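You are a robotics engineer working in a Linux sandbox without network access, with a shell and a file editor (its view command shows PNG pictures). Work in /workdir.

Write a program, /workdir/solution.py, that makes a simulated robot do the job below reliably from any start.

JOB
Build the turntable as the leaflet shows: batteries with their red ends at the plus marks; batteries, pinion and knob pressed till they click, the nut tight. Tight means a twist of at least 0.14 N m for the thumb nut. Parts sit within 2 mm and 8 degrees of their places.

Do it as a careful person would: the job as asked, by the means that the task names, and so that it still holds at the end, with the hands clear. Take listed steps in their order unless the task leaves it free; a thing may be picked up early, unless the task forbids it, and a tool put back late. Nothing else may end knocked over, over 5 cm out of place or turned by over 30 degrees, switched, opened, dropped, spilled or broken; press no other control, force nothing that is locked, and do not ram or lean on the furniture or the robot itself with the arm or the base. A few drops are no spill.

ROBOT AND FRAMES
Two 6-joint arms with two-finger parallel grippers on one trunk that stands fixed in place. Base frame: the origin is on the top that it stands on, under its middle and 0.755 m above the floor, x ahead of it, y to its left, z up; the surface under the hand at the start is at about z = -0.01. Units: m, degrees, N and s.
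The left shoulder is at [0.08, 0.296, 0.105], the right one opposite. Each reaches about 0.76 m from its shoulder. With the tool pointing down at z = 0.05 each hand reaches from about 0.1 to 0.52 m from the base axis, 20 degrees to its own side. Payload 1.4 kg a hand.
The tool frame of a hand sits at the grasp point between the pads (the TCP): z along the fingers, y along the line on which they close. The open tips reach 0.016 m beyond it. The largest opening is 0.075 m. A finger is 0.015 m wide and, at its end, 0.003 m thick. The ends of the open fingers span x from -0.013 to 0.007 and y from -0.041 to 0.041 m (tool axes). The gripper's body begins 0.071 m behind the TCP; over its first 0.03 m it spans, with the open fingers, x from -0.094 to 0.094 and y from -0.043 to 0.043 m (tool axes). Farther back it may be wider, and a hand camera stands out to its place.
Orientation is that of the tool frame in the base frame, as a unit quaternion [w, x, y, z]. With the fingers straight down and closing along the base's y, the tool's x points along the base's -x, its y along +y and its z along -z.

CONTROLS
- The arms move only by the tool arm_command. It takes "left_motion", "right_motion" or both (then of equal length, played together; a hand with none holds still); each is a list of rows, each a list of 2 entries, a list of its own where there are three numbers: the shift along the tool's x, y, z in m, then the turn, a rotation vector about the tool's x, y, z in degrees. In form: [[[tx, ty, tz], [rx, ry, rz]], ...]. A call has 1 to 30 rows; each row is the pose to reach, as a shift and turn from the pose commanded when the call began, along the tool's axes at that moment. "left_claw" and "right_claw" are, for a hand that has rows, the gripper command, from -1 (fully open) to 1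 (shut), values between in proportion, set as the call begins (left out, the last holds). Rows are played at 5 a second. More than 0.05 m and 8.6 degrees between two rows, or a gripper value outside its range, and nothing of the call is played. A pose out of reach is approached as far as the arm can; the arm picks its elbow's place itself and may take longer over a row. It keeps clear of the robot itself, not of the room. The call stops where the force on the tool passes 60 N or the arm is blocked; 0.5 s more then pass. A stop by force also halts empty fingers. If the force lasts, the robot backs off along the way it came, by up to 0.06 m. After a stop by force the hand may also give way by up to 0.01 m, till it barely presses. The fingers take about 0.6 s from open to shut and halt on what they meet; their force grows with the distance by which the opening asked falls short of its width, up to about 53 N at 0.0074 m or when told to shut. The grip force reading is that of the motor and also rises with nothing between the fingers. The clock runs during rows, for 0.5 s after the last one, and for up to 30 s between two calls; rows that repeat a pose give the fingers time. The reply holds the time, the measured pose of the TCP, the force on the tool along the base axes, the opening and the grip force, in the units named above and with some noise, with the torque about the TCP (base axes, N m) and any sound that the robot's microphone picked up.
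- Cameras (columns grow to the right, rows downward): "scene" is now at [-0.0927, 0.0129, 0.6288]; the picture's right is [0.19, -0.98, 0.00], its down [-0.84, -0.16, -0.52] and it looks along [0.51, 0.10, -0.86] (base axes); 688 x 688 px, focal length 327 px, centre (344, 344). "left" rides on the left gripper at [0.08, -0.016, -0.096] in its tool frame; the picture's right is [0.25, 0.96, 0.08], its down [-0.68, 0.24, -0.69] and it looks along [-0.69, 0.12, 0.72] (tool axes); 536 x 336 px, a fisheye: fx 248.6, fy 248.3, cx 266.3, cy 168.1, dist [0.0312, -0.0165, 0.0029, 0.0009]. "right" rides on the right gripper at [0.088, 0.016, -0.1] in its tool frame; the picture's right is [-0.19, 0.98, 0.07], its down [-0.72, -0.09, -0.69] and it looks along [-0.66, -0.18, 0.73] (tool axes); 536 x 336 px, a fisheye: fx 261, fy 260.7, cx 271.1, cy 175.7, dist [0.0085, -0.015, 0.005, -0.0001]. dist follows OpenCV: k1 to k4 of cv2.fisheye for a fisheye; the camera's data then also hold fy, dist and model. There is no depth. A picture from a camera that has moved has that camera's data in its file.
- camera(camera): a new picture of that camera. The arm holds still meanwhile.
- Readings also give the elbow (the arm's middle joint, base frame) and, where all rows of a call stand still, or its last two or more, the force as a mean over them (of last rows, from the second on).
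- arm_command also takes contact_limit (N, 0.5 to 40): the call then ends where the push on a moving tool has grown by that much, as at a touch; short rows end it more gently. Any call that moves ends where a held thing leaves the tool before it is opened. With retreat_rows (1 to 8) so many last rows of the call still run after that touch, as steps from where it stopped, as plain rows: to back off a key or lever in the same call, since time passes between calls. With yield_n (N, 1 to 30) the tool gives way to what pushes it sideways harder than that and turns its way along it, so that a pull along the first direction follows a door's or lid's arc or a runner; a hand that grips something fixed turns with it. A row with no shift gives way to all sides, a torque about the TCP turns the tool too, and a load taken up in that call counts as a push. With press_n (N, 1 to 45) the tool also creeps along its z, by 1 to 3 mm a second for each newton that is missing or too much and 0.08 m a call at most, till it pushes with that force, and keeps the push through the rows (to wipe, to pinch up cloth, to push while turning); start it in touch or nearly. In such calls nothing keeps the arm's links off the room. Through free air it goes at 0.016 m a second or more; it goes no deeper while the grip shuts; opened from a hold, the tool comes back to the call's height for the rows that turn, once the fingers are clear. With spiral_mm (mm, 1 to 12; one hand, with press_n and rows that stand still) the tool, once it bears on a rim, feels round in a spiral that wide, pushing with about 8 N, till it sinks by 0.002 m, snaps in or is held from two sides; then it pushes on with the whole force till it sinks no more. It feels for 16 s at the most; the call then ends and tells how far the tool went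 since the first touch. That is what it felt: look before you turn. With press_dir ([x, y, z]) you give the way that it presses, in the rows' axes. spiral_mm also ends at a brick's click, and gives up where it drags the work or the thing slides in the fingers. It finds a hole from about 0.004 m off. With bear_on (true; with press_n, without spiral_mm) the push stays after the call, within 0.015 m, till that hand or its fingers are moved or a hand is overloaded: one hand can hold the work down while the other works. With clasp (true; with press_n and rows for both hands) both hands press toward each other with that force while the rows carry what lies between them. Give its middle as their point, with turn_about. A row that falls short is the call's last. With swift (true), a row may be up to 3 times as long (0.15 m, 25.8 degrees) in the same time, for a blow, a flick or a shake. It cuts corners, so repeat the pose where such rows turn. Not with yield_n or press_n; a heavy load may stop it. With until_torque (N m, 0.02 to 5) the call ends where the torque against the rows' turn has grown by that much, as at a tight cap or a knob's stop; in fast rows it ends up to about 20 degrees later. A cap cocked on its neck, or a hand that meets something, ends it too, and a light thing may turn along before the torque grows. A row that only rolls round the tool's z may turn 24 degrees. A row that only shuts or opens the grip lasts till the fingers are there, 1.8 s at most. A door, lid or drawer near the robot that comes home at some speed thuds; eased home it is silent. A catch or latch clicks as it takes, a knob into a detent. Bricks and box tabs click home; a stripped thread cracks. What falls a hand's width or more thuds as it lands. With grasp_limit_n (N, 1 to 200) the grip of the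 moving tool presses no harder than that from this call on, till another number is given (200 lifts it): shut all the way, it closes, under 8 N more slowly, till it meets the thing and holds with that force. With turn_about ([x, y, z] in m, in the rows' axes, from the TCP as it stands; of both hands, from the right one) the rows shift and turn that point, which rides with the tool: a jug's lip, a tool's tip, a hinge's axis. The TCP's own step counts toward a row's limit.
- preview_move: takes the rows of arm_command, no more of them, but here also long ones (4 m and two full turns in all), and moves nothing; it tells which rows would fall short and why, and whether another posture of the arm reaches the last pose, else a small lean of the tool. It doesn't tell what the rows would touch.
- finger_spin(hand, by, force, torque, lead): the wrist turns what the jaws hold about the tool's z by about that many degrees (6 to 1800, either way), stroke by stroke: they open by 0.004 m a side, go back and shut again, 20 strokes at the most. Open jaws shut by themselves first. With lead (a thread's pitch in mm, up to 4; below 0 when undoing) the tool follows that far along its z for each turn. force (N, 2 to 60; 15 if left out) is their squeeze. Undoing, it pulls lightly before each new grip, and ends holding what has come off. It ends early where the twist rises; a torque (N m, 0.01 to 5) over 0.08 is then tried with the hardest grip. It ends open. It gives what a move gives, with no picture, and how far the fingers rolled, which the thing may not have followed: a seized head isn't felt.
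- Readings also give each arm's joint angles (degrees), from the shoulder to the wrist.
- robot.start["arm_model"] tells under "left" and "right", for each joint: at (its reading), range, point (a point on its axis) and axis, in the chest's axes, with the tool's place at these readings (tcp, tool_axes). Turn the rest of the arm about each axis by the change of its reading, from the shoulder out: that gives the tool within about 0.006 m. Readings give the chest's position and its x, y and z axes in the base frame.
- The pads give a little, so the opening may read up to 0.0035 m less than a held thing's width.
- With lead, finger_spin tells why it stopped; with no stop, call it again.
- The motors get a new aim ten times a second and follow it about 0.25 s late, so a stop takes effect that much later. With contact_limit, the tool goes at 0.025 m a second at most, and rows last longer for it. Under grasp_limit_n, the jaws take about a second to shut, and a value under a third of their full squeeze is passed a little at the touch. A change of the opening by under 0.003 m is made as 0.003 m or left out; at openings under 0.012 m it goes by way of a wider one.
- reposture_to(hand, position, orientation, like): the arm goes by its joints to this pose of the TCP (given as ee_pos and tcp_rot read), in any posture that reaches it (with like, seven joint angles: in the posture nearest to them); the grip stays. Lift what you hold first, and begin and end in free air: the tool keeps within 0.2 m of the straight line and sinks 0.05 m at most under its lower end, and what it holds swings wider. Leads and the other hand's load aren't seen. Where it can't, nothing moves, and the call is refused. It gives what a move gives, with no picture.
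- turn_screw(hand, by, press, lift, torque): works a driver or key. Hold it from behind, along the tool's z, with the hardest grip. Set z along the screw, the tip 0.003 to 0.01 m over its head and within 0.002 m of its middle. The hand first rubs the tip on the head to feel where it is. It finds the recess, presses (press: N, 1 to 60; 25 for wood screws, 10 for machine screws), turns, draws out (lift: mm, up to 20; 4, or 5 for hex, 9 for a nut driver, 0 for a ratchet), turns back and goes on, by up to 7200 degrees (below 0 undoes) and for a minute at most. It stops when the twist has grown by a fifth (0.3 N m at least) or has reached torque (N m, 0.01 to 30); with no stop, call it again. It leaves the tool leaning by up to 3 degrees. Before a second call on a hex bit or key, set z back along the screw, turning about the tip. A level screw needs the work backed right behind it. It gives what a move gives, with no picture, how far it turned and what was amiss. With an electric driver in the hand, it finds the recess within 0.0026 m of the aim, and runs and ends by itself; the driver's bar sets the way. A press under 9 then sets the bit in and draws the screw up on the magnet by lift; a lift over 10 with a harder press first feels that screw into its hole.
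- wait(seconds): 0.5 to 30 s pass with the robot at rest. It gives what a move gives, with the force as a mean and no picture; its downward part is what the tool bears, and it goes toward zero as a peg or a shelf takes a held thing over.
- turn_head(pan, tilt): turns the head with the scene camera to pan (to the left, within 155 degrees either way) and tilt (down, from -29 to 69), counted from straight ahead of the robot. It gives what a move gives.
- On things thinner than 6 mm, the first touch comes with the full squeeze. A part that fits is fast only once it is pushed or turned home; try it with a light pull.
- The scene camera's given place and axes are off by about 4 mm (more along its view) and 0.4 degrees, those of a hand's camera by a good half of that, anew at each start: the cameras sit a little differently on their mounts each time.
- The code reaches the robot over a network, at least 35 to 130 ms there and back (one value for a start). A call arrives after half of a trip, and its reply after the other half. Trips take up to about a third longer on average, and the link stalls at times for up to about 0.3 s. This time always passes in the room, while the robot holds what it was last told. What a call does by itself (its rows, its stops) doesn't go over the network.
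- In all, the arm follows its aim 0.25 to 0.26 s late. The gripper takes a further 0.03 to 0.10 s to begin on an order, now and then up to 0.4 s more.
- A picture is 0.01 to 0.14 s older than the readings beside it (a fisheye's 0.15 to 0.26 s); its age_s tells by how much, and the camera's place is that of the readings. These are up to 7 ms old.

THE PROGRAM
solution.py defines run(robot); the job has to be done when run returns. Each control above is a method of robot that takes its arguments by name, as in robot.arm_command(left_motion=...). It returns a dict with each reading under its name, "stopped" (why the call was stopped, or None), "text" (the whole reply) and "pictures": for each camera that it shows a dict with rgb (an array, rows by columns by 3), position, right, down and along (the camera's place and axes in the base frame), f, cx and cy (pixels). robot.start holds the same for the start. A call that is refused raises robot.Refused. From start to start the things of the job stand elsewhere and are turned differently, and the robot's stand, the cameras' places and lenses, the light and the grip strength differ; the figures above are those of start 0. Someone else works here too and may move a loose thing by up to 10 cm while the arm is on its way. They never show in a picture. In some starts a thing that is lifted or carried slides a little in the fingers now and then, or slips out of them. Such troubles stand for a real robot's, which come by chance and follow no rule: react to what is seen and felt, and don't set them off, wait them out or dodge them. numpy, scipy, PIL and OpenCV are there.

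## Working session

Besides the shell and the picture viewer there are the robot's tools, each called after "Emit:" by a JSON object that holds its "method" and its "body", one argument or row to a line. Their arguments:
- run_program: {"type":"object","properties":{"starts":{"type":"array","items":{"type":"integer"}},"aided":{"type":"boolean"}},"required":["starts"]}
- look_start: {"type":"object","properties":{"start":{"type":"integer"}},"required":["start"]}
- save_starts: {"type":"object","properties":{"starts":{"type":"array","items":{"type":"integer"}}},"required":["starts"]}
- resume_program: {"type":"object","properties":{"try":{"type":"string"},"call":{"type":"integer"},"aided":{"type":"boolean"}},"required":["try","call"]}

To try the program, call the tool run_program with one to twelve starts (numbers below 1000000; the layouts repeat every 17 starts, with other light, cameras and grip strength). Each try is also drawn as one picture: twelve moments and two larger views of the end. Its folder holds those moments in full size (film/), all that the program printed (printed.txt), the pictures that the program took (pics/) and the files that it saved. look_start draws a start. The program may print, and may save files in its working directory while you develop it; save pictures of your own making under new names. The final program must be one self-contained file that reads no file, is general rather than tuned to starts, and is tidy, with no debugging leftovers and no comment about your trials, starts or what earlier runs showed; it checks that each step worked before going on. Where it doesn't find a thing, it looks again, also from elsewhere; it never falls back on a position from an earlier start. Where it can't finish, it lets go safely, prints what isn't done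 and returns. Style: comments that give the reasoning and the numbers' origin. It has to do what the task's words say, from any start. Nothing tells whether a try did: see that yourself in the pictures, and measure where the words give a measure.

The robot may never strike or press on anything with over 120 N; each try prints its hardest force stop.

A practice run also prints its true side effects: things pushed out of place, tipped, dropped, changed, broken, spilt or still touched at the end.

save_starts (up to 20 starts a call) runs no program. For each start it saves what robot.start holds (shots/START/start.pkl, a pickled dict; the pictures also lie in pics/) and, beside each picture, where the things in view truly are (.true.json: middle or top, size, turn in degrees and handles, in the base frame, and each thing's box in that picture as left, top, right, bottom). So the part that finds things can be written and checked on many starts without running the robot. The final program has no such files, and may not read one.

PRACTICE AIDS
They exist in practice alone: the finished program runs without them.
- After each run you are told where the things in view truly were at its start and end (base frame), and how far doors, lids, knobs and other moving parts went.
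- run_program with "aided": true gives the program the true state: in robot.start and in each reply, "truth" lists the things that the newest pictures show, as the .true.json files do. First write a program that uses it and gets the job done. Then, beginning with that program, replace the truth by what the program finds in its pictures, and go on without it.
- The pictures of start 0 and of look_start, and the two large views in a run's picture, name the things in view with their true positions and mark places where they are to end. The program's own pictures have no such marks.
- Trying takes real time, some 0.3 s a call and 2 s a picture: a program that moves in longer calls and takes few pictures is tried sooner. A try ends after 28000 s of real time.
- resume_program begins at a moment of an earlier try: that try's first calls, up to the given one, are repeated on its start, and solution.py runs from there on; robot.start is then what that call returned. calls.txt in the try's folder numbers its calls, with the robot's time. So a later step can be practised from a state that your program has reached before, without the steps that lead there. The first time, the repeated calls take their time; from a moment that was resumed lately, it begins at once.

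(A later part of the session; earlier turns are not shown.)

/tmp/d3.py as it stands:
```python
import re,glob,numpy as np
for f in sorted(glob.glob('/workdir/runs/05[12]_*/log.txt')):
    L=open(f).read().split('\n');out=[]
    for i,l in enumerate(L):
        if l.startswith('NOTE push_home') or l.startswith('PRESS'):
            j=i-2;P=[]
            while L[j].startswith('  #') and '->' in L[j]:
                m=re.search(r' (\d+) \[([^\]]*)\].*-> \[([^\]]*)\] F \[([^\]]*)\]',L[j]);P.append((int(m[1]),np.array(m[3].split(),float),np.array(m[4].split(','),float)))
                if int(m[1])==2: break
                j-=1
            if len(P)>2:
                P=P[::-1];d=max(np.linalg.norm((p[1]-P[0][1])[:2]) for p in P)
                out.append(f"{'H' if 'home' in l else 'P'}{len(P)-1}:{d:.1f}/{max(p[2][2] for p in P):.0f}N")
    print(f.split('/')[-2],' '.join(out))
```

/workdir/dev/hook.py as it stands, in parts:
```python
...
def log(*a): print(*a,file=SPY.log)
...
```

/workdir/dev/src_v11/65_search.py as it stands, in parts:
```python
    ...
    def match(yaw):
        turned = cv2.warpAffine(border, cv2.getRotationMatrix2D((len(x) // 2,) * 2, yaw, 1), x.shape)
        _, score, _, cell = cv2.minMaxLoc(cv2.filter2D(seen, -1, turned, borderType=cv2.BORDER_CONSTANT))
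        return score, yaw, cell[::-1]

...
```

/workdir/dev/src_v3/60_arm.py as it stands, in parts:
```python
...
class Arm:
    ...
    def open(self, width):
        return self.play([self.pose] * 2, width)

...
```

View /tmp/a.png

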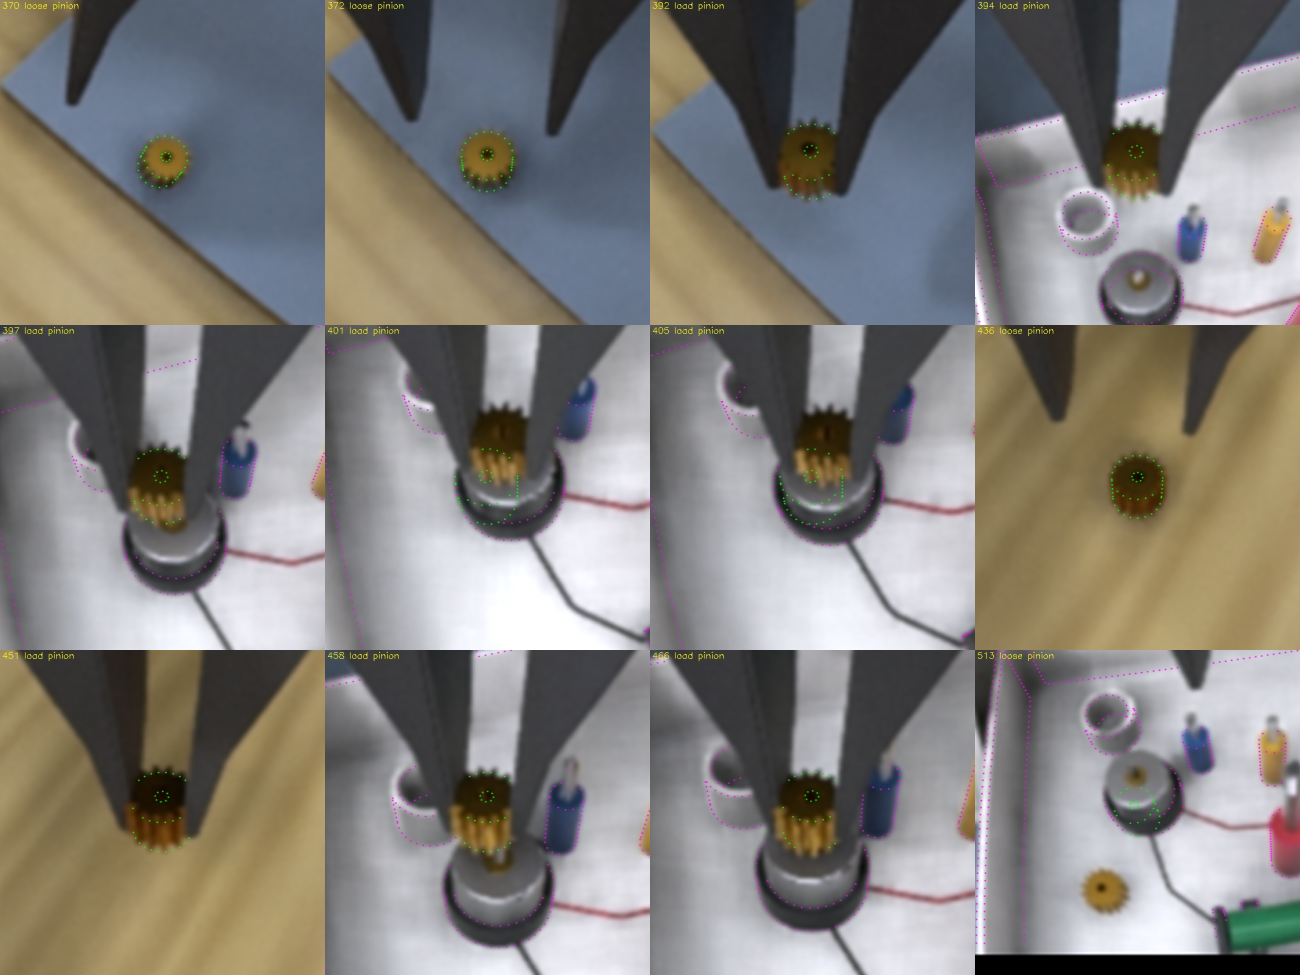

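```bash
cd /workdir && cat src/65_search.py; sed -n 1,132p src/25_models.py
```

```text
# ----------------------------------------------------------------------------
# Finding things: colours, seen from above, suggest places; fitted outlines decide.
# ----------------------------------------------------------------------------

SURE = 0.62  # parts get marks from about 0.5 up, shadows and other things up to 0.6
CELL = 2.5 * MM
TABLE = np.mgrid[-0.1:0.7:CELL, -0.65:0.85:CELL, 0:1].transpose(1, 2, 3, 0)[:, :, 0]


def from_above(pictures, images, heights):
    """The mean of some images, one for each picture, over the table's cells.

    Near views count most, and nan stands for pixels that tell nothing.
    """
    points = TABLE + np.multiply.outer(heights, UP)
    total, weights = np.zeros(TABLE.shape[:2]), np.full(TABLE.shape[:2], 0.02)
    for picture, image in zip(pictures, images):
        # Farther off than twice the camera's height, the view is too flat to be of use.
        cell, reach = (picture.eye - TABLE[0, 0])[:2] / CELL, 2 * abs(picture.eye[2]) / CELL
        near = tuple(slice(max(0, int(middle - reach)), int(middle + reach) + 1) for middle in cell)
        values = picture.sample(picture.pixels(points[near]), np.float32(np.where(picture.clear > 0.5, image, np.nan)))
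        weight = ~np.isnan(values) * (0.2 / length(points[near] - picture.eye)) ** 4
        total[near] += weight * np.nan_to_num(values)
        weights[near] += weight
    return np.float32(total / weights)


def around(reach):
    """x and y (mm) of a square of cells round the origin."""
    count = int(reach / CELL)
    return np.mgrid[-count:count + 1, -count:count + 1] * CELL / MM


def find_board(room, pictures):
    """Places the board where its near edge and its notch best divide blue from wood."""
    blueness = [np.tanh(4 * (picture.smooth @ [-1, 0, 1]) / (picture.smooth @ [1, 0, 1] + 0.1) + 0.4)
                for picture in pictures]
    seen = from_above(pictures, blueness, room.level)
    x, y = around(0.62)
    shape = np.float32(board_covers(x, y))
    border = (shape - cv2.GaussianBlur(shape, (0, 0), 15 * MM / CELL)) * (x < 120) * (abs(y) < 540)

    def match(yaw):
        turned = cv2.warpAffine(border, cv2.getRotationMatrix2D((len(x) // 2,) * 2, yaw, 1), x.shape)
        _, score, _, cell = cv2.minMaxLoc(cv2.filter2D(seen, -1, turned, borderType=cv2.BORDER_CONSTANT))
        return score, yaw, cell[::-1]

    _, yaw, _ = max(map(match, np.arange(-30.0, 31, 3)))
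    _, yaw, cell = max(map(match, np.arange(yaw - 2, yaw + 2.1, 0.25)))
    room.board.pose = placed(turn(z=yaw), TABLE[cell] + room.level * UP)


def balance_colours(arm, pictures):
    """Sets a camera's gains so that the board comes out in its own blue."""
    room = arm.room
    points = TABLE[board_covers(*room.on_board(TABLE)) & room.is_open(TABLE)][::7] + room.level * UP
    colours = np.vstack([picture.colours_at(points)[picture.sees(points)] for picture in pictures])
    blueness = colours[:, 2] - colours[:, 0]
    arm.gains = arm.gains * BOARD_BLUE / np.median(colours[blueness > np.percentile(blueness, 30)], axis=0)


def patches(room, seen, radius, count):
    """The places where a round patch of this radius stands out most in a view from above."""
    distance = np.hypot(*around(radius + 0.015)) * MM
    inside, outside = distance < radius, (distance > radius) & (distance < radius + 0.015)
    score = cv2.filter2D(seen * room.is_open(TABLE), -1, inside / inside.sum() - outside / outside.sum())
    places = []
    for _ in range(count):
        place = TABLE[np.unravel_index(score.argmax(), score.shape)]
        places.append(place + room.ground(place) * UP)
        score[length(TABLE - place) < radius + 0.012] = -1
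    return places


def blotted(cells, shape):
    """A mask of this shape that covers a cloud of cells and the small gaps between them."""
    cells, mask = cells.round().astype(int), np.zeros(shape, np.uint8)
    mask[tuple(cells[((cells >= 0) & (cells < shape)).all(1)].T)] = 1
    return cv2.morphologyEx(mask, cv2.MORPH_CLOSE, None)


def sight(room, part, picture, doubt, slide=0, nudge=np.zeros(6)):
    """Fits a part near its last pose, after a nudge and after sliding its outline by up to so many px."""
    solids, others = part.kind.solids, [picture.hand, *room.beside(part)]
    start, reaches = nudged(part.pose, nudge), (6, 4, 2.5)
    if slide:
        start = slid(picture, solids, start, others, slide)
        # If the outline fits best over there, the part may well be there.
        doubt = doubt + np.outer(*[difference(part.pose, start)] * 2)
    if slide > 20:
        reaches = (10, *reaches)
    return Fit(picture, solids, part.pose, doubt, others, reaches, start)


def find_big(room, kind, pictures):
    """The housing or the platter, in pictures whose poses may still be some degrees off."""
    grey = kind.solids[0].shades.mean()
    images = [likeness(picture.smooth, grey, hue_spread=0.12, shade_spread=1.5) for picture in pictures]
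    places = patches(room, from_above(pictures, images, room.level + FLOOR * MM), kind.radius, 3)
    # The fit takes in a turn of 8 degrees; turns nearly square to the board are tried first.
    # The round platter is turned about a point beside its middle, so as to try other distances.
    aside = shift(0.03 * (kind is PLATTER))
    for skew, place in itertools.product((0, 15, -15, 30, -30, 45), places):
        rim = place + 0.1 * circle(24)
        views = sorted(pictures, key=lambda view: -view.sees(rim).mean() / length(view.eye - place))[:3]
        guesses = [Part(kind, placed(room.board.pose, place) @ turn(z=skew + 90 * k) @ aside) for k in range(4)]
        fits = [sight(room, guess, view, spread(30, 30, 6, 10), slide=40) for guess in guesses for view in views]
        best = max(fits, key=lambda fit: fit.support * (fit.count > 80))
        log('big', kind.name, skew, np.array([fit.support for fit in fits]))
        if best.support > 0.7 and best.count > 80:
            return Part(kind, placed(turn(z=heading(best.pose[:3, 0])), np.r_[best.pose[:2, 3], place[2]]))
    return None


def resemblance(room, part, pose, picture):
    """How well the picture's colours agree with those of the part at this pose, from 0 to 1."""
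    kind = part.kind
    core = apply(pose, kind.middle + 0.7 * (kind.skin[::1 + len(kind.skin) // 80] - kind.middle))
    rays = unit(core - picture.eye)
    depth, colours = cast_rays([(kind.solids, pose)], picture.eye, rays)
    shown = picture.sees(core) & (depth < cast_rays(room.beside(part), picture.eye, rays)[0])
    alike = likeness(picture.colours_at(core)[shown], colours[shown], 0.5, 2.0 if kind.solids[0].mirrors else 1.0)
    return alike.sum() / max(shown.sum(), len(core) / 2)


def mark_of(room, part, fit, picture):
    """How much a fit looks like the part, by its edges and its colours, from 0 to 1."""
    return (fit.support + fit.weakest) / 2 * resemblance(room, part, fit.pose, picture) ** 0.4


def postures(room, kind, body, place):
    """The ways in which a part may rest with this body of it over a place."""
    turns = [turn(z=spin) for spin in ((0, 30, 60) if kind is RED_GEAR else (0,))]
    if kind.rolls:
        turns += [turn(z=yaw) @ turn(y=90) for yaw in range(0, 360, 24)]
    grounds = room.ground(place + kind.reach * circle(12))
    rests = list(itertools.product(turns, set(grounds)))
    if len(rests) > len(turns):
        # It may also lean on the board's edge.
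        downhill = unit((grounds.mean() - grounds) @ circle(12))
        rests += [(swing(UP, UP + downhill * np.ptp(grounds) / kind.reach) @ pose, grounds.min()) for pose in turns]
    poses = []
    for pose, ground in rests:
        x, y, _ = place - apply(pose, UP * (body.bottom + body.top) / 2)
        poses.append(placed(pose, (x, y, ground - apply(pose, kind.skin)[:, 2].min())))
    return poses


def lay_to_rest(room, part):
    """Takes a tilt and a height out of a part's pose that are more likely the fit's error than true."""
    axis = part.pose[:3, 2]
    nearest = UP * np.sign(axis[2]) if abs(axis[2]) > 0.7 else unit(axis * [1, 1, 0])
    if np.radians(angle_between(axis, nearest)) * part.kind.reach < (5 if room.is_flat_under(part) else 2.5) * MM:
        part.pose = about(part.middle, swing(axis, nearest)) @ part.pose
    part.pose = shift(z=max(0, room.sunk(part) - 1 * MM)) @ part.pose


def near_views(pictures, place):
    """Up to three pictures that show a place from about as near as any does."""
    views = sorted((view for view in pictures if view.sees(place + 0.015 * circle(8)).all()),
                   key=lambda view: length(view.eye - place))
    return [view for view in views[:3] if length(view.eye - place) < 1.5 * length(views[0].eye - place)]


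def rate(room, part, views):
    """Fits a guess to some pictures, and gives it a mark from 0 to 1."""
    if not views:
        return 0
    # The guess may be off by much of the part's length, but hardly in height.
    part.pose = sight(room, part, views[0], part.spread(20, 1.5, 6, 10), slide=18).pose
    doubt, marks, counts = part.spread(5, 2, 8, 10), [0], [1]
    for view in views:
        fit = sight(room, part, view, doubt, slide=6)
        marks.append(mark_of(room, part, fit, view))
        counts.append(fit.count)
        if max(marks) < 0.25:
            break
        if view is views[0] or fit.support > 0.5:
            part.pose, doubt = fit.pose, fit.doubt + part.spread(1.5, 0.7, 0.3, 0.3)
    return np.average(marks, weights=counts)


def plausibility(room, part):
    """Under 1 for a guess that cuts into something known, that lies although such parts
    mostly stand, or that is where a hand has gone in vain."""
    kind, points = part.kind, apply(inverse(part.pose), room.points())
    inside = (length(points[:, :2]) < kind.radius - 3 * MM) & (abs(points[:, 2] - kind.height / 2) < kind.height / 2)
    lying = {BATTERY: 1, POST: 0.95, KNOB: 0.95}.get(kind, 0.8)
    misses = sum(length(place - part.middle) < 0.02 for place in room.missed)
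    return (0.75 if inside.sum() > 5 else 1) * (lying if part.pose[2, 2] < 0.7 else 1) * 0.9 ** min(misses, 3)


def search(room, kind, pictures, hunches):
    """The mark and the best guess for a part of this kind that isn't known yet. Hunches are places to try first."""
    known, best = room.points(without=room.board), (0, None)
    hidden = [cv2.resize(blotted(view.pixels(known)[:, ::-1] / 4 - 0.4, view.size[::-1] // 4), view.size)
              for view in pictures]

    def suggest(body, cue):
        images = (np.where(mask, np.nan, cue(view, body)) for view, mask in zip(pictures, hidden))
        # At this height there is the body, whether it stands or lies.
        seen = from_above(pictures, images, room.ground(TABLE) + min(body.top, 2 * kind.radius) - 2 * MM)
        seen *= 1 - blotted((known - TABLE[0, 0])[:, :2] / CELL, seen.shape)
        return [(body, place) for place in patches(room, seen, body.radius, 8)]

    def colour(view, body):
        return likeness(view.smooth, body.shades[1], 0.5, 0.9) * view.standing_out

    def shape(view, body):
        return view.roundness(0.8 * view.focal[0] * body.radius / (view.eye[2] - room.level))

    def seeds():
        yield from ((kind.solids[0], place) for place in hunches)
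        by_colour = [*itertools.chain(*zip(*(suggest(body, colour) for body in kind.solids[:2])))]
        yield from by_colour[:4]
        # Bright metal takes on the colours of what is round it.
        yield from suggest(kind.solids[0], shape)
        yield from by_colour[4:]

    for body, place in seeds():
        views = near_views(pictures, place)
        for pose in postures(room, kind, body, place):
            part = Part(kind, pose)
            mark = rate(room, part, views)
            if mark > best[0]:
                best = max(best, (mark * plausibility(room, part), part), key=lambda entry: entry[0])
        log('search', kind.name, place * 1e3, best[0])
        if best[0] > SURE:
            break
    return best


# ----------------------------------------------------------------------------
# The kit and the hand. Sizes (mm) and colours are measured from close-up pictures.
# ----------------------------------------------------------------------------

WHITE, STEEL, BLACK = (0.8, 0.8, 0.8), (0.5, 0.5, 0.5), (0.15, 0.15, 0.16)
RED, YELLOW, BLUE = (0.74, 0.22, 0.2), (0.8, 0.62, 0.15), (0.22, 0.38, 0.72)
WOOD, BOARD_BLUE = (0.6, 0.45, 0.28), (0.47, 0.53, 0.62)
GREEN, BRASS, DARK_BRASS = (0.24, 0.5, 0.33), (0.62, 0.45, 0.12), (0.38, 0.26, 0.06)

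# The housing's frame lies on its underside, below the spindle; the knob is at -x, -y.
FLOOR = 7
BAYS = (-26, -52, -78)
SOCKETS = ((66, 62), (66, -62), (-66, -62), (-66, 62))
MOTOR_AT, BLUE_AT, YELLOW_AT, KNOB_AT = (32.42, 50.63), (45.92, 27.25), (36, 0), (-84, -89)


def housing_solids(plus_sides=()):
    """The empty housing. plus_sides tells for each bay on which side in y its plus mark is."""
    solids = [box((-95, 95), (-100, 100), (0, FLOOR), WHITE, outlined=False),
              Tube(14.9, FLOOR, 15.5, BLACK, MOTOR_AT, bore=12.45),
              Tube(4.7, FLOOR, 29.3, BLUE, BLUE_AT), Tube(2, 29.3, 44, STEEL, BLUE_AT, outlined=False),
              Tube(4.7, FLOOR, 36, YELLOW, YELLOW_AT), Tube(2, 36, 51, STEEL, YELLOW_AT, outlined=False),
              Tube(6.65, FLOOR, 45.4, RED), Tube(3, 45.4, 86, STEEL, outlined=False),
              Tube(11.1, FLOOR, 42.7, WHITE, KNOB_AT), Tube(3, 42.7, 52, STEEL, KNOB_AT, outlined=False)]
    solids += [Tube(11, FLOOR, 22.2, WHITE, at, bore=8.65) for at in SOCKETS]
    for side in (-1, 1):
        solids += [box((97.1 * side, 100 * side), (-95, 95), (4, 40.5), WHITE),
                   box((-90, 90), (102.1 * side, 105 * side), (4, 40.5), WHITE)]
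    for x, plus in itertools.zip_longest(BAYS, plus_sides):
        solids.append(box((x - 5, x + 5), (-26, 26), (FLOOR, 9.9), BLACK))
        for side in (-1, 1):
            solids.append(box((x - 8.6, x + 8.6), (26.1 * side, 29.3 * side), (FLOOR, 22.1),
                              RED if side == plus else BLACK))
            solids += [box((x + 7.9 * jaw, x + 10.5 * jaw), (14.3 * side, 19.8 * side), (FLOOR, 17.8), BLACK)
                       for jaw in (-1, 1)]
    return solids


def platter_solids(z=0.0):
    return [Tube(97.6, z, z + 4.8, BLACK), Tube(16.1, z + 4.8, z + 22, BLACK, lid=STEEL)]


OPEN = 75  # the fingers' widest opening


def finger_solids(width):
    """The fingers at this opening (mm) and their rail, in the tool frame."""
    solids = [box((-94, 7), (-48, 48), (-100, -60), BLACK, outlined=False)]
    for side in (-1, 1):
        tip, middle, root, back = (
            [(x, side * (width / 2 + y), z) for x in (x_min, 7.3) for y in (inner, outer)]
            for z, x_min, inner, outer in ((14.5, -5.1, -0.2, 2.5), (-12.1, -28.2, 0.6, 7.25),
                                           (-48, -60.5, 3, 22.1), (-60, -94, 0, 25)))
        solids += [Block(tip + middle, BLACK), Block(middle + root, BLACK),
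                   Block(root + back, BLACK, outlined=False)]
    return solids


class Kind:
    """A kind of part. Its frame lies in its underside, with z along its axis.

    It is gripped where it is this wide, with the fingertips at most `depth` below its top.
    """

    def __init__(self, name, solids, width=0, top=0, depth=0):
        self.name, self.solids = name, solids
        self.width, self.top, self.depth = width, top, depth
        self.skin = np.vstack([solid.skin(4 * MM) for solid in solids])
        self.radius, self.height = length(self.skin[:, :2]).max(), self.skin[:, 2].max()
        self.middle = UP * self.height / 2
        self.reach = length(self.skin - self.middle).max()
        self.rolls = self.height > 1.2 * self.radius  # it can lie on its side


HOUSING = Kind("housing", housing_solids())
BATTERY = Kind("battery", [Tube(6.9, 0, 34.2, GREEN), Tube(6.9, 34.2, 48.8, RED)], 14, 50, 25)
MOTOR = Kind("motor", [Tube(12, 0, 20.7, (0.45, 0.35, 0.25), lid=(0.7, 0.7, 0.75)), Tube(3.9, 20.7, 22.3, BRASS),
                       Tube(1, 22.3, 32, STEEL, outlined=False)], 24, 20.7, 8)
PINION = Kind("pinion", [Tube(7.1, 0, 11.8, DARK_BRASS, bore=1.5, lid=BRASS)], 13, 12, 9)
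BLUE_GEAR = Kind("blue gear", [Tube(20.4, 0, 4, BLUE), Tube(8, 4, 14, BLUE, bore=2)], 16, 14, 8)
YELLOW_GEAR = Kind("yellow gear", [Tube(21.8, 0, 4, YELLOW), Tube(8, 4, 14, YELLOW, bore=2)], 16, 14, 8)
RED_GEAR = Kind("red gear", [Tube(28.9, 0, 3.5, RED), Tube(11, 3.5, 8, RED), box((-7, 7), (-7, 7), (8, 17.5), RED),
                             Tube(3, 17.5, 17.55, (0.15, 0.03, 0.03))], 14, 17.5, 6.5)
POST = Kind("ball post", [Tube(7.85, 0, 39.7, BLACK), Tube(4.25, 39.7, 44, STEEL)], 16, 39.7, 16)
PLATTER = Kind("platter", platter_solids(), 32, 22, 14)
KNOB = Kind("speed knob", [Tube(10.1, 1, 15, BLACK)], 20, 16, 11)
NUT = Kind("thumb nut", [Tube(14.1, 0.8, 14.2, DARK_BRASS, lid=BRASS)], 28, 15, 10)


class Seat:
    """Where a part belongs in the housing (mm). Its foot, a point of its own frame, has to find the
    seat at the height `entry`, and may have to pass over the spindle's tip at `approach` before that."""

    def __init__(self, kind, at, height, entry, clicks=False, approach=0, posture=np.eye(4), foot=(0, 0, 0)):
        self.kind, self.clicks, self.foot = kind, clicks, np.array(foot) * MM
        self.place, self.entry, self.approach = np.r_[at, height], entry, max(entry, approach)
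        self.headroom = self.approach + 21 - height  # for the strokes with which the seat is sought
        self.pose = shift(*self.place * MM) @ posture @ shift(*-self.foot)
        self.filled = False


def leaflet_steps(plus_sides):
    """The seats in the leaflet's order. A battery's z points to its red end."""
    return [*(Seat(BATTERY, (x, 0), 16.9, 29, clicks=True, posture=turn(x=-90 * plus), foot=(0, 0, 25))
              for x, plus in zip(BAYS, plus_sides)),
            Seat(MOTOR, MOTOR_AT, 6, 15.5), Seat(PINION, MOTOR_AT, 29, 38, clicks=True),
            Seat(BLUE_GEAR, BLUE_AT, 29.3, 44.6), Seat(YELLOW_GEAR, YELLOW_AT, 36, 51.5),
            Seat(RED_GEAR, (0, 0), 45.4, 86), *(Seat(POST, at, 6.2, 22.2) for at in SOCKETS),
            Seat(PLATTER, (0, 0), 52.3, 63, approach=86), Seat(KNOB, KNOB_AT, 42, 54, clicks=True),
            Seat(NUT, (0, 0), 75.5, 86)]


# The kit lies on a blue board with a notch, low wooden holders and the leaflet's stand. The
# board's frame lies in the middle of its top. The room's walls begin just beyond its edges.
BOARD = Kind("board", [*(Tube(15, 0, 9, WOOD, (-136.3, y), bore=9) for y in (203, 270, 337, 404)),
                       *(box((x - 2.5, x + 2.5), (-316.5, -292.5), (0, 5), WOOD)
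                         for x in (113.4, 94.4, 52.4, 33.4, -9.6, -28.6))])
BOARD_THICKNESS, TABLE_EDGE, BACK_WALL, SIDE_WALLS = 9, -380, 183, 603
LEAFLET_FOOT = (-19, 153)
LEAFLET = np.array([(LEAFLET_FOOT[0] + 0.57 * z, LEAFLET_FOOT[1] + y, z)
                    for y in range(0, 431, 10) for z in range(0, 271, 10)]) * MM
# The robot's feet, in the base frame.
FEET = Kind("feet", [Tube(55, -10, 40, BLACK),
                     *(box((17, 104), (190 * side, 405 * side), (-10, 0), BLACK) for side in (-1, 1)),
                     *(box((24, 96), (198 * side, 398 * side), (0, 20), BLACK) for side in (-1, 1)),
                     *(Tube(35, 20, 60, BLACK, (60, 299 * side)) for side in (-1, 1))])


def board_covers(x, y):
    return (x > -175) & (abs(y) < 579) & ~((x < 74) & (-264 < y) & (y < -73))
```

```bash
cd /workdir && cat > dev/pk.py <<'E'
# first-peck heights, heights before pressing, and accepted slides, by kind
import re,glob,numpy as np,collections,sys
def nums(s): return [float(x) for x in re.findall(r'-?\d+\.?\d*(?:e-?\d+)?',s)]
H=collections.defaultdict(list);Lw=collections.defaultdict(list);G=collections.defaultdict(list);D=collections.defaultdict(list);S=[]
for f in sorted(sum([glob.glob(f'/workdir/runs/{a}_*/log.txt') for a in sys.argv[1:]],[])):
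    L=open(f).read().split('\n');first=False
    for i,l in enumerate(L):
        if l.startswith('CHECKPOINT'): k=re.match(r'CHECKPOINT (\D*) ',l)[1];fl=True
        if 'camera' in l: n=l.split()[0]
        if l.startswith('PECK hover'): first=True
        elif l.startswith('PECK') and first: first=False;H[k].append(nums(l)[4])
        if l.startswith('LOWER') and fl: fl=False;Lw[k].append(nums(l)[2]);G[k].append(np.hypot(*nums(l)[:2]))
        if l.startswith('slid?') and np.abs(nums(L[i+1])[6:12]).max()==0: S.append(f"{f.split('/')[-2]}{n} {k} {np.round(nums(l)[2:7]).astype(int)} y{nums(L[i+1])[1]} s{nums(l)[0]}")
for k in H: print(k,'peck',np.percentile(H[k],[0,10,50,90,100]).round(1),'lower',np.percentile(Lw[k] or [0],[0,10,50,90,100]).round(1),'aside',np.percentile(G[k] or [0],[50,90,100]).round(1))
for k in('pinion','speed knob','thumb nut'): print(k,np.sort(H[k]).round(1).tolist())
print(*S,sep='\n')
E
python dev/pk.py 047 050 051 052 053 055
```

```text
battery peck [-7.3 -6.5 -5.7 -4.6  2.7] lower [ 1.2  4.1  5.5  6.3 14.9] aside [0.8 1.5 3.9]
motor peck [-7.7 -7.5 -6.7  0.2  0.6] lower [-1.3 -0.7 -0.   1.4  4.7] aside [0.9 2.  2.2]
pinion peck [-8.5 -7.  -5.1 -1.2  1. ] lower [-1.3 -0.4  0.7  1.6  5.2] aside [0.5 1.  8.7]
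blue gear peck [-8.3 -7.6 -6.3  1.8  2.2] lower [-1.1  0.3  1.2  2.1  7.1] aside [0.5 0.9 1.1]
yellow gear peck [-8.2 -7.4 -6.2 -1.2 -0.7] lower [-2.2 -1.2 -0.7  0.5  0.6] aside [1.1 1.7 2.1]
red gear peck [-7.6 -7.  -5.8 -0.1  1.1] lower [-1.  29.3 29.6 30.1 30.6] aside [0.4 0.7 0.9]
ball post peck [-8.5 -7.6 -6.6 -5.  -0.3] lower [-2.8 -1.   0.2  1.2  5.4] aside [0.7 1.8 4.3]
platter peck [-7.9 -7.4 -6.1 -4.8  0.4] lower [-0.   0.2  0.5  0.8  1.4] aside [0.7 1.  1.2]
speed knob peck [-7.7 -7.3 -6.2 -4.2 -2.4] lower [-0.   0.5  1.4  2.9  3.6] aside [0.6 1.4 2.6]
thumb nut peck [-7.2 -6.1 -1.8 -1.4 -1. ] lower [0. 0. 0. 0. 0.] aside [0. 0. 0.]
pinion [-8.5, -7.3, -7.2, -7.1, -7.0, -7.0, -6.9, -6.7, -6.6, -6.4, -6.3, -6.2, -6.0, -6.0, -5.8, -5.4, -5.4, -5.2, -5.2, -5.2, -5.1, -5.1, -4.7, -4.7, -4.6, -4.3, -2.2, -2.0, -2.0, -2.0, -1.9, -1.8, -1.8, -1.5, -1.5, -1.3, -0.4, 0.0, 0.4, 1.0]
speed knob [-7.7, -7.6, -7.5, -7.4, -7.3, -7.2, -7.0, -6.8, -6.8, -6.7, -6.7, -6.7, -6.5, -6.5, -6.4, -6.4, -6.3, -6.2, -6.1, -6.1, -6.0, -5.8, -5.7, -5.6, -5.5, -5.4, -5.3, -5.3, -5.2, -5.2, -5.0, -3.6, -3.0, -2.9, -2.4]
thumb nut [-7.2, -6.6, -6.5, -6.3, -5.5, -2.6, -2.4, -2.4, -2.3, -2.1, -2.0, -2.0, -2.0, -1.9, -1.9, -1.9, -1.8, -1.8, -1.8, -1.8, -1.7, -1.7, -1.7, -1.6, -1.6, -1.6, -1.6, -1.5, -1.5, -1.4, -1.3, -1.1, -1.0]
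047_start45#547 battery [ 0  0 -4  0  1] y0.63 s0.76
047_start46#360 battery [-3 -1 -2  0  1] y-0.14 s0.92
047_start46#533 battery [3 0 2 0 1] y0.03 s0.76
047_start46#2662 ball post [ 4  0 -5  0 -4] y0.14 s0.51
047_start52#1663 battery [-2  1 -1  0  2] y0.82 s0.81
047_start52#1999 ball post [-2  0  0  0  6] y0.2 s0.64
047_start52#2219 speed knob [ 1  0  0  0 -5] y-0.05 s1.0
047_start55#744 battery [-2  0 -3  0  1] y-0.15 s0.82
047_start55#1215 ball post [ 2  0  0  0 -3] y-0.01 s0.69
047_start56#1050 motor [ 0  0 -1  0  4] y0.54 s0.86
047_start57#1921 ball post [-2  1  0  0  3] y1.04 s0.5
047_start58#445 battery [ 0  0  0  0 -6] y-0.33 s0.57
047_start77#889 pinion [-1  0  0  0  3] y0.27 s0.74
047_start77#905 pinion [-1  0  0  0  2] y0.04 s0.86
047_start77#1128 ball post [ 1  0  1  0 -4] y0.2 s0.59
050_start62#170 battery [-4  0 -2  0  3] y-0.05 s0.93
050_start62#393 pinion [-1  0  0  0  0] y0.21 s0.71
050_start62#492 red gear [ 0  0 -4  0 -1] y0.2 s0.63
050_start62#595 ball post [-2  1  1  0  1] y0.93 s0.46
050_start63#311 motor [-1  0  0  0  4] y0.45 s0.89
050_start63#814 ball post [ 6  0 -1  0 -9] y0.14 s0.71
050_start65#318 motor [-4  0  2  0  6] y0.65 s0.97
050_start65#564 ball post [ 1  0  0  0 -3] y-0.04 s0.74
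050_start66#226 battery [-4  0  3  0  3] y-0.93 s0.75
050_start66#318 motor [-1  0 -1  0  5] y0.21 s0.84
050_start66#541 ball post [ 1  0  2  0 -3] y0.14 s0.54
050_start72#662 ball post [ 2  0  1  0 -4] y-0.1 s0.59
050_start72#851 thumb nut [-1 -1 -2  0 -4] y-0.55 s0.91
050_start75#458 battery [ 5 -1 -3  0 -4] y-0.17 s0.92
050_start75#501 battery [0 0 6 0 8] y0.17 s0.86
050_start75#679 pinion [ 0  0  2  0 -5] y0.3 s0.83
050_start75#875 ball post [ 2  0  1  0 -3] y0.12 s0.53
050_start75#912 ball post [ 2  0  0  0 -4] y-0.01 s0.62
051_start166#263 battery [-2 -8  8 -1  4] y-7.53 s0.41
051_start166#340 motor [-1  0  0  0  3] y0.51 s0.87
051_start166#367 pinion [-1  1  1  0  4] y0.36 s0.8
051_start166#379 pinion [-1  0  0  0  4] y0.51 s0.9
051_start166#450 yellow gear [-2  0  2  0  1] y0.26 s0.83
051_start166#647 ball post [ 2  0 -1  0 -3] y-0.11 s0.86
051_start182#278 battery [-3  1  1  0  3] y0.74 s0.59
051_start182#696 ball post [0 0 1 0 1] y0.45 s0.6
051_start19#256 battery [ 0  0 -6  0  2] y-0.35 s0.94
051_start19#633 ball post [-1  0 -1  0  3] y0.09 s0.64
051_start19#787 thumb nut [-4  0  1  0  5] y0.06 s0.81
051_start199#892 thumb nut [-6 -1  4  0  5] y-1.05 s0.81
051_start25#173 battery [-7  0 -5  0 10] y0.2 s0.97
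051_start25#242 battery [-2  0  5  0  4] y-0.48 s0.98
051_start27#336 motor [ 3  1  2  0 -1] y0.48 s0.85
051_start27#445 blue gear [-2  0  3  0  3] y0.03 s0.81
051_start27#621 ball post [-2  2  0  0  3] y1.59 s0.52
051_start79#617 ball post [ 2  0  0  0 -3] y0.07 s0.57
052_start35#814 speed knob [ 0  0  1  0 -5] y-0.32 s1.0
052_start50#608 ball post [-2  0 -2  0  3] y-0.09 s0.63
052_start50#901 speed knob [ 2  0 -3  0  0] y-0.07 s0.93
053_start206#401 blue gear [-2  0  3  0  3] y0.19 s0.79
053_start208#263 battery [-1  0  2  0  0] y-0.39 s0.97
053_start208#832 thumb nut [ 0  0 -1  0 -3] y-0.07 s0.91
053_start211#286 battery [-8  0  0  0 10] y-0.01 s0.94
053_start211#587 red gear [ 1  0 -4  0 -1] y-0.0 s0.58
053_start212#268 battery [-2  0 10 -1  7] y-0.33 s0.96
053_start212#405 motor [ 0  0 -1  0  3] y0.41 s0.87
053_start212#682 ball post [5 1 5 0 1] y0.79 s0.48
053_start213#253 battery [-3  0 -1  0  3] y0.46 s0.67
053_start213#523 ball post [ 1  0  0  0 -2] y0.18 s0.62
053_start215#269 battery [-2  1 -1  0  2] y0.76 s0.75
055_start200#748 ball post [-2 -1 -1  0  0] y-1.54 s0.48
055_start200#784 ball post [ 3  0  0  0 -5] y0.07 s0.61
055_start200#902 speed knob [-3  0  0  0  7] y0.14 s1.0
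055_start201#348 motor [-2  0  2  0  6] y0.26 s0.93
055_start202#239 battery [-3  0  5  0  8] y-0.64 s0.93
055_start202#655 platter [ 0 -2 -3 -1 -1] y-0.34 s0.85
055_start216#279 battery [-2  1  0  1  2] y0.74 s0.88
055_start216#552 ball post [ 1  0  1  0 -3] y0.02 s0.6
055_start216#703 ball post [ 2  0  0  0 -5] y-1.09 s0.53
055_start216#706 ball post [ 4  4 -3  1 -3] y2.35 s0.73
055_start216#848 speed knob [ 1 -1 -1  0 -4] y-0.31 s0.97
055_start224#322 motor [-2  0  3  0  0] y0.26 s0.86
055_start224#401 pinion [-10   3  -3   1   4] y3.14 s0.59
055_start224#421 pinion [10  2  6  1 -4] y5.64 s0.75
055_start224#466 pinion [0 0 1 0 1] y-0.14 s0.79
055_start228#221 battery [-3  0 -2  0  0] y0.03 s0.84
055_start228#298 battery [-6  0 -1  0  8] y0.2 s0.86
055_start228#458 pinion [-1  0  1  0  1] y0.41 s0.74
```

```bash
cd /workdir && cat > dev/pk2.py <<'E'
# peck sequences by kind: (x,y,height,lag)
import re,glob,numpy as np,collections,sys
def nums(s): return [float(x) for x in re.findall(r'-?\d+\.?\d*(?:e-?\d+)?',s)]
R=collections.defaultdict(list);B=collections.defaultdict(list)
for f in sorted(sum([glob.glob(f'/workdir/runs/{a}_*/log.txt') for a in sys.argv[2:]],[])):
    o=[]
    for l in open(f):
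        if l.startswith('CHECKPOINT'): k=re.match(r'CHECKPOINT (\D*) ',l)[1]
        if l.startswith('PECK hover'): first=True
        if l.startswith('PECK ['):
            n=nums(l)
            if sys.argv[1] in k: o.append('(%.1f %.1f) %.1f/%.1f'%tuple(n[2:6]))
            if n[5]>=1.7 and first: B[k].append(round(n[4],1));first=False
    if o: print(f.split('/')[-2][-8:],' '.join(o))
for k in B: print(k,sorted(B[k]) if len(B[k])<45 else np.percentile(B[k],range(0,101,10)).round(1))
E
python dev/pk2.py nut 053 055 | head -11; python dev/pk2.py xx 047 050 051 052 053 055
```

```text
start206 (1.5 0.5) -1.9/2.5 (1.2 -0.8) -0.4/2.3 (0.2 0.6) -5.3/3.3
start208 (1.1 -0.4) -2.4/4.1 (0.4 0.3) -1.3/2.0 (0.4 0.7) -5.0/3.7
start212 (-0.3 1.0) -2.1/2.4 (0.2 1.5) -5.7/2.5
start213 (-0.4 -0.2) -1.6/2.2 (0.1 -0.5) -0.4/2.4 (0.4 0.9) -5.5/1.1
start215 (-0.3 1.6) -1.6/2.4 (-1.6 0.5) -0.2/2.3 (1.5 -0.2) -0.4/2.4 (1.1 -0.4) -0.3/2.3 (0.3 0.7) -1.1/1.8 (0.9 0.7) -4.8/1.7
start200 (0.1 0.6) -1.1/2.4 (-0.4 0.3) -0.5/2.4 (-0.0 1.7) -5.6/0.0
start201 (1.7 -0.1) -2.5/4.0 (0.8 -1.0) -0.8/2.1 (-0.3 1.3) -5.6/1.8
start202 (-0.6 0.3) -2.0/2.4 (0.6 0.1) -0.7/2.0 (-0.8 0.8) -2.1/2.0 (-0.6 0.3) -4.5/3.1
start209 (0.7 -0.5) -1.7/3.6 (0.5 1.5) -5.6/0.8
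start216 (0.3 0.6) -1.6/2.5 (0.6 1.4) -5.6/0.7
start228 (-0.0 0.6) -6.3/0.9
battery [-6.3 -6.  -5.7 -5.6 -5.5 -5.3 -5.1 -4.8 -4.2 -1.   2.7]
red gear [-4.3, -0.4, -0.1, -0.1, 0.0, -0.0, 1.1]
thumb nut [-2.6, -2.5, -2.4, -2.3, -2.1, -2.0, -2.0, -1.9, -1.9, -1.9, -1.9, -1.9, -1.9, -1.8, -1.8, -1.7, -1.7, -1.7, -1.6, -1.6, -1.6, -1.6, -1.5, -1.5, -1.4, -1.3, -1.1, -1.0]
platter [-1.3, -0.8, -0.8, -0.6, -0.2, 0.4]
motor [-2.2, -1.9, -1.4, -0.5, 0.1, 0.5, 0.5, 0.6, 0.6]
blue gear [-1.0, 1.0, 1.5, 1.6, 1.6, 1.6, 1.7, 1.9, 1.9, 2.0, 2.2]
yellow gear [-2.2, -1.9, -1.9, -1.9, -1.8, -1.6, -1.5, -1.2, -1.0, -0.8, -0.8, -0.7]
pinion [-4.3, -2.2, -2.0, -2.0, -2.0, -1.9, -1.8, -1.8, -1.5, -1.5, -1.3, -0.4, 0.0, 0.4, 1.0]
ball post [-2.5, -2.5, -2.1, -1.5, -0.9, -0.5, -0.3]
speed knob [-3.6, -3.0, -2.9, -2.4]
```

```bash
cd /workdir && grep -H "left the tool\|thud" runs/04[4-9]*/log.txt runs/05*/log.txt | sed 's/runs.//;s/.log.txt: */ /;s/ \[[^]]*\] *->/ ->/' | cut -c1-200 | head -30; sed -i 's/05\[12\]/05[35]/' /tmp/d3.py; sed -i 's/j=i-2;P=\[\]/j=i-3;P=[]/' /tmp/d3.py; python /tmp/d3.py
```

```text
047_start58 #479 t924.4 l 10 -> [234.9 208.2  41.7] F [-0.5, -0.2, 1.5] w 0.0 40.0 stopped in row 8 (left hand): the held thing left the tool; the commanded pose is now the measured one stopped in row
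047_start58 TROUBLE stopped in row 8 (left hand): the held thing left the tool; the commanded pose is now the measured one
050_start74 #367 t541.0 l 4 -> [339.  241.7  59.2] F [-0.9, 1.2, -1.1] w 28.6 0.0 stopped in row 3 (left hand): the held thing left the tool; the commanded pose is now the measured one stopped in row 
050_start74 #858 t1118.8 l 5 -> [128.2  31.9  55.4] F [0.9, 0.0, -0.2] w 0.0 42.5 stopped in row 5 (left hand): the held thing left the tool; the commanded pose is now the measured one stopped in row 
050_start74 TROUBLE stopped in row 5 (left hand): the held thing left the tool; the commanded pose is now the measured one
050_start75 #459 t1007.4 r 22 -> [439.8 -21.6 193.6] F [0.4, 1.1, -0.3] w 0.0 41.6 stopped in row 5 (right hand): the held thing left the tool; the commanded pose is now the measured one stopped in ro
050_start75 TROUBLE stopped in row 5 (right hand): the held thing left the tool; the commanded pose is now the measured one
051_start166 #260 t484.5 r 2 [0.6 1.1 1.7] {'claw': 0.6} -> [507.  -34.1  20.7] F [-0.6, -0.2, -0.4] w 14.9 7.1 stopped in row 2 (right hand): the held thing left the tool; the commanded pose is now t
051_start166 #350 t590.6 l 4 -> [377.7 198.5  59.8] F [-1.0, 0.5, -0.6] w 28.8 0.1 stopped in row 3 (left hand): the held thing left the tool; the commanded pose is now the measured one stopped in row
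055_start200 #743 t1078.1 l 2 [-1.4 -2.4  2.5] {'claw': 0.55} -> [211.8 484.4  11.4] F [-0.2, -0.1, 0.6] w 16.1 5.5 stopped in row 2 (left hand): the held thing left the tool; the commanded pose is no
055_start209 #350 t586.3 l 4 -> [340.7 200.1  73. ] F [-0.6, 1.0, -1.6] w 28.6 0.1 stopped in row 3 (left hand): the held thing left the tool; the commanded pose is now the measured one stopped in row
055_start228 #1080 t1348.7 l 2 [ 0.1 -0.2 -0.7] {'claw': 0.44} -> [145.4 244.2  41.4] F [0.4, 0.7, 0.7] w 21.0 2.8 stopped in row 2 (left hand): the held thing left the tool; the commanded pose is now
053_start206 P4:6.4/22N P2:0.7/39N P2:0.6/9N
053_start208 P4:1.3/16N P4:1.6/17N P3:0.5/14N P2:0.8/12N P2:0.7/12N
053_start211 P4:1.7/18N P4:3.3/19N P2:0.5/10N
053_start212 P4:2.1/18N P3:1.4/11N P2:1.0/14N P2:0.9/10N P3:0.9/16N P2:0.6/11N P2:0.9/11N P2:1.7/13N P4:0.3/26N
053_start213 P3:2.6/10N P3:2.5/17N P2:0.5/10N P2:0.9/12N
053_start215 P4:3.6/19N P4:2.7/19N P2:1.2/10N P3:0.5/16N P2:0.4/12N P2:0.8/11N P2:0.7/15N
055_start200 P3:1.6/12N P3:2.0/17N P2:1.0/11N P3:0.9/17N P2:0.7/14N P2:0.9/11N P2:0.7/11N P6:3.5/31N
055_start201 P3:1.7/16N P3:1.8/15N P2:1.1/26N P7:2.4/36N P2:0.8/12N P2:0.8/12N
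055_start202 P4:2.5/19N P4:2.0/18N P2:0.7/11N P2:0.8/11N
055_start209 P3:1.8/12N P3:1.6/14N P2:0.9/13N P7:1.6/33N P2:0.4/14N P2:0.4/13N P2:0.6/10N P3:1.1/15N
055_start216 P3:1.3/12N P3:2.8/13N P2:0.9/10N P2:0.9/10N
055_start224 P4:2.3/17N P4:1.5/18N P2:0.4/23N P11:5.0/54N H11:2.0/52N
055_start228 P3:3.3/15N P2:1.2/12N
```

```bash
cd /workdir; ls; wc -l src/*; ls runs | tail -20
```

```text
dev
pics
runs
shots
solution.py
src
start0
    18 src/00_head.py
    85 src/10_geom.py
   148 src/20_solids.py
   132 src/25_models.py
   207 src/30_picture.py
   119 src/40_linkage.py
    93 src/50_room.py
   174 src/55_space.py
   210 src/60_arm.py
   232 src/65_search.py
    85 src/70_calibrate.py
   166 src/75_survey.py
   197 src/80_plan.py
   158 src/85_handle.py
   250 src/90_assemble.py
   103 src/95_run.py
  2377 total
051_start79
052_start35
052_start36
052_start50
052_start67
052_start84
053_start206
053_start208
053_start211
053_start212
053_start213
053_start215
054_start211
055_start200
055_start201
055_start202
055_start209
055_start216
055_start224
055_start228
```

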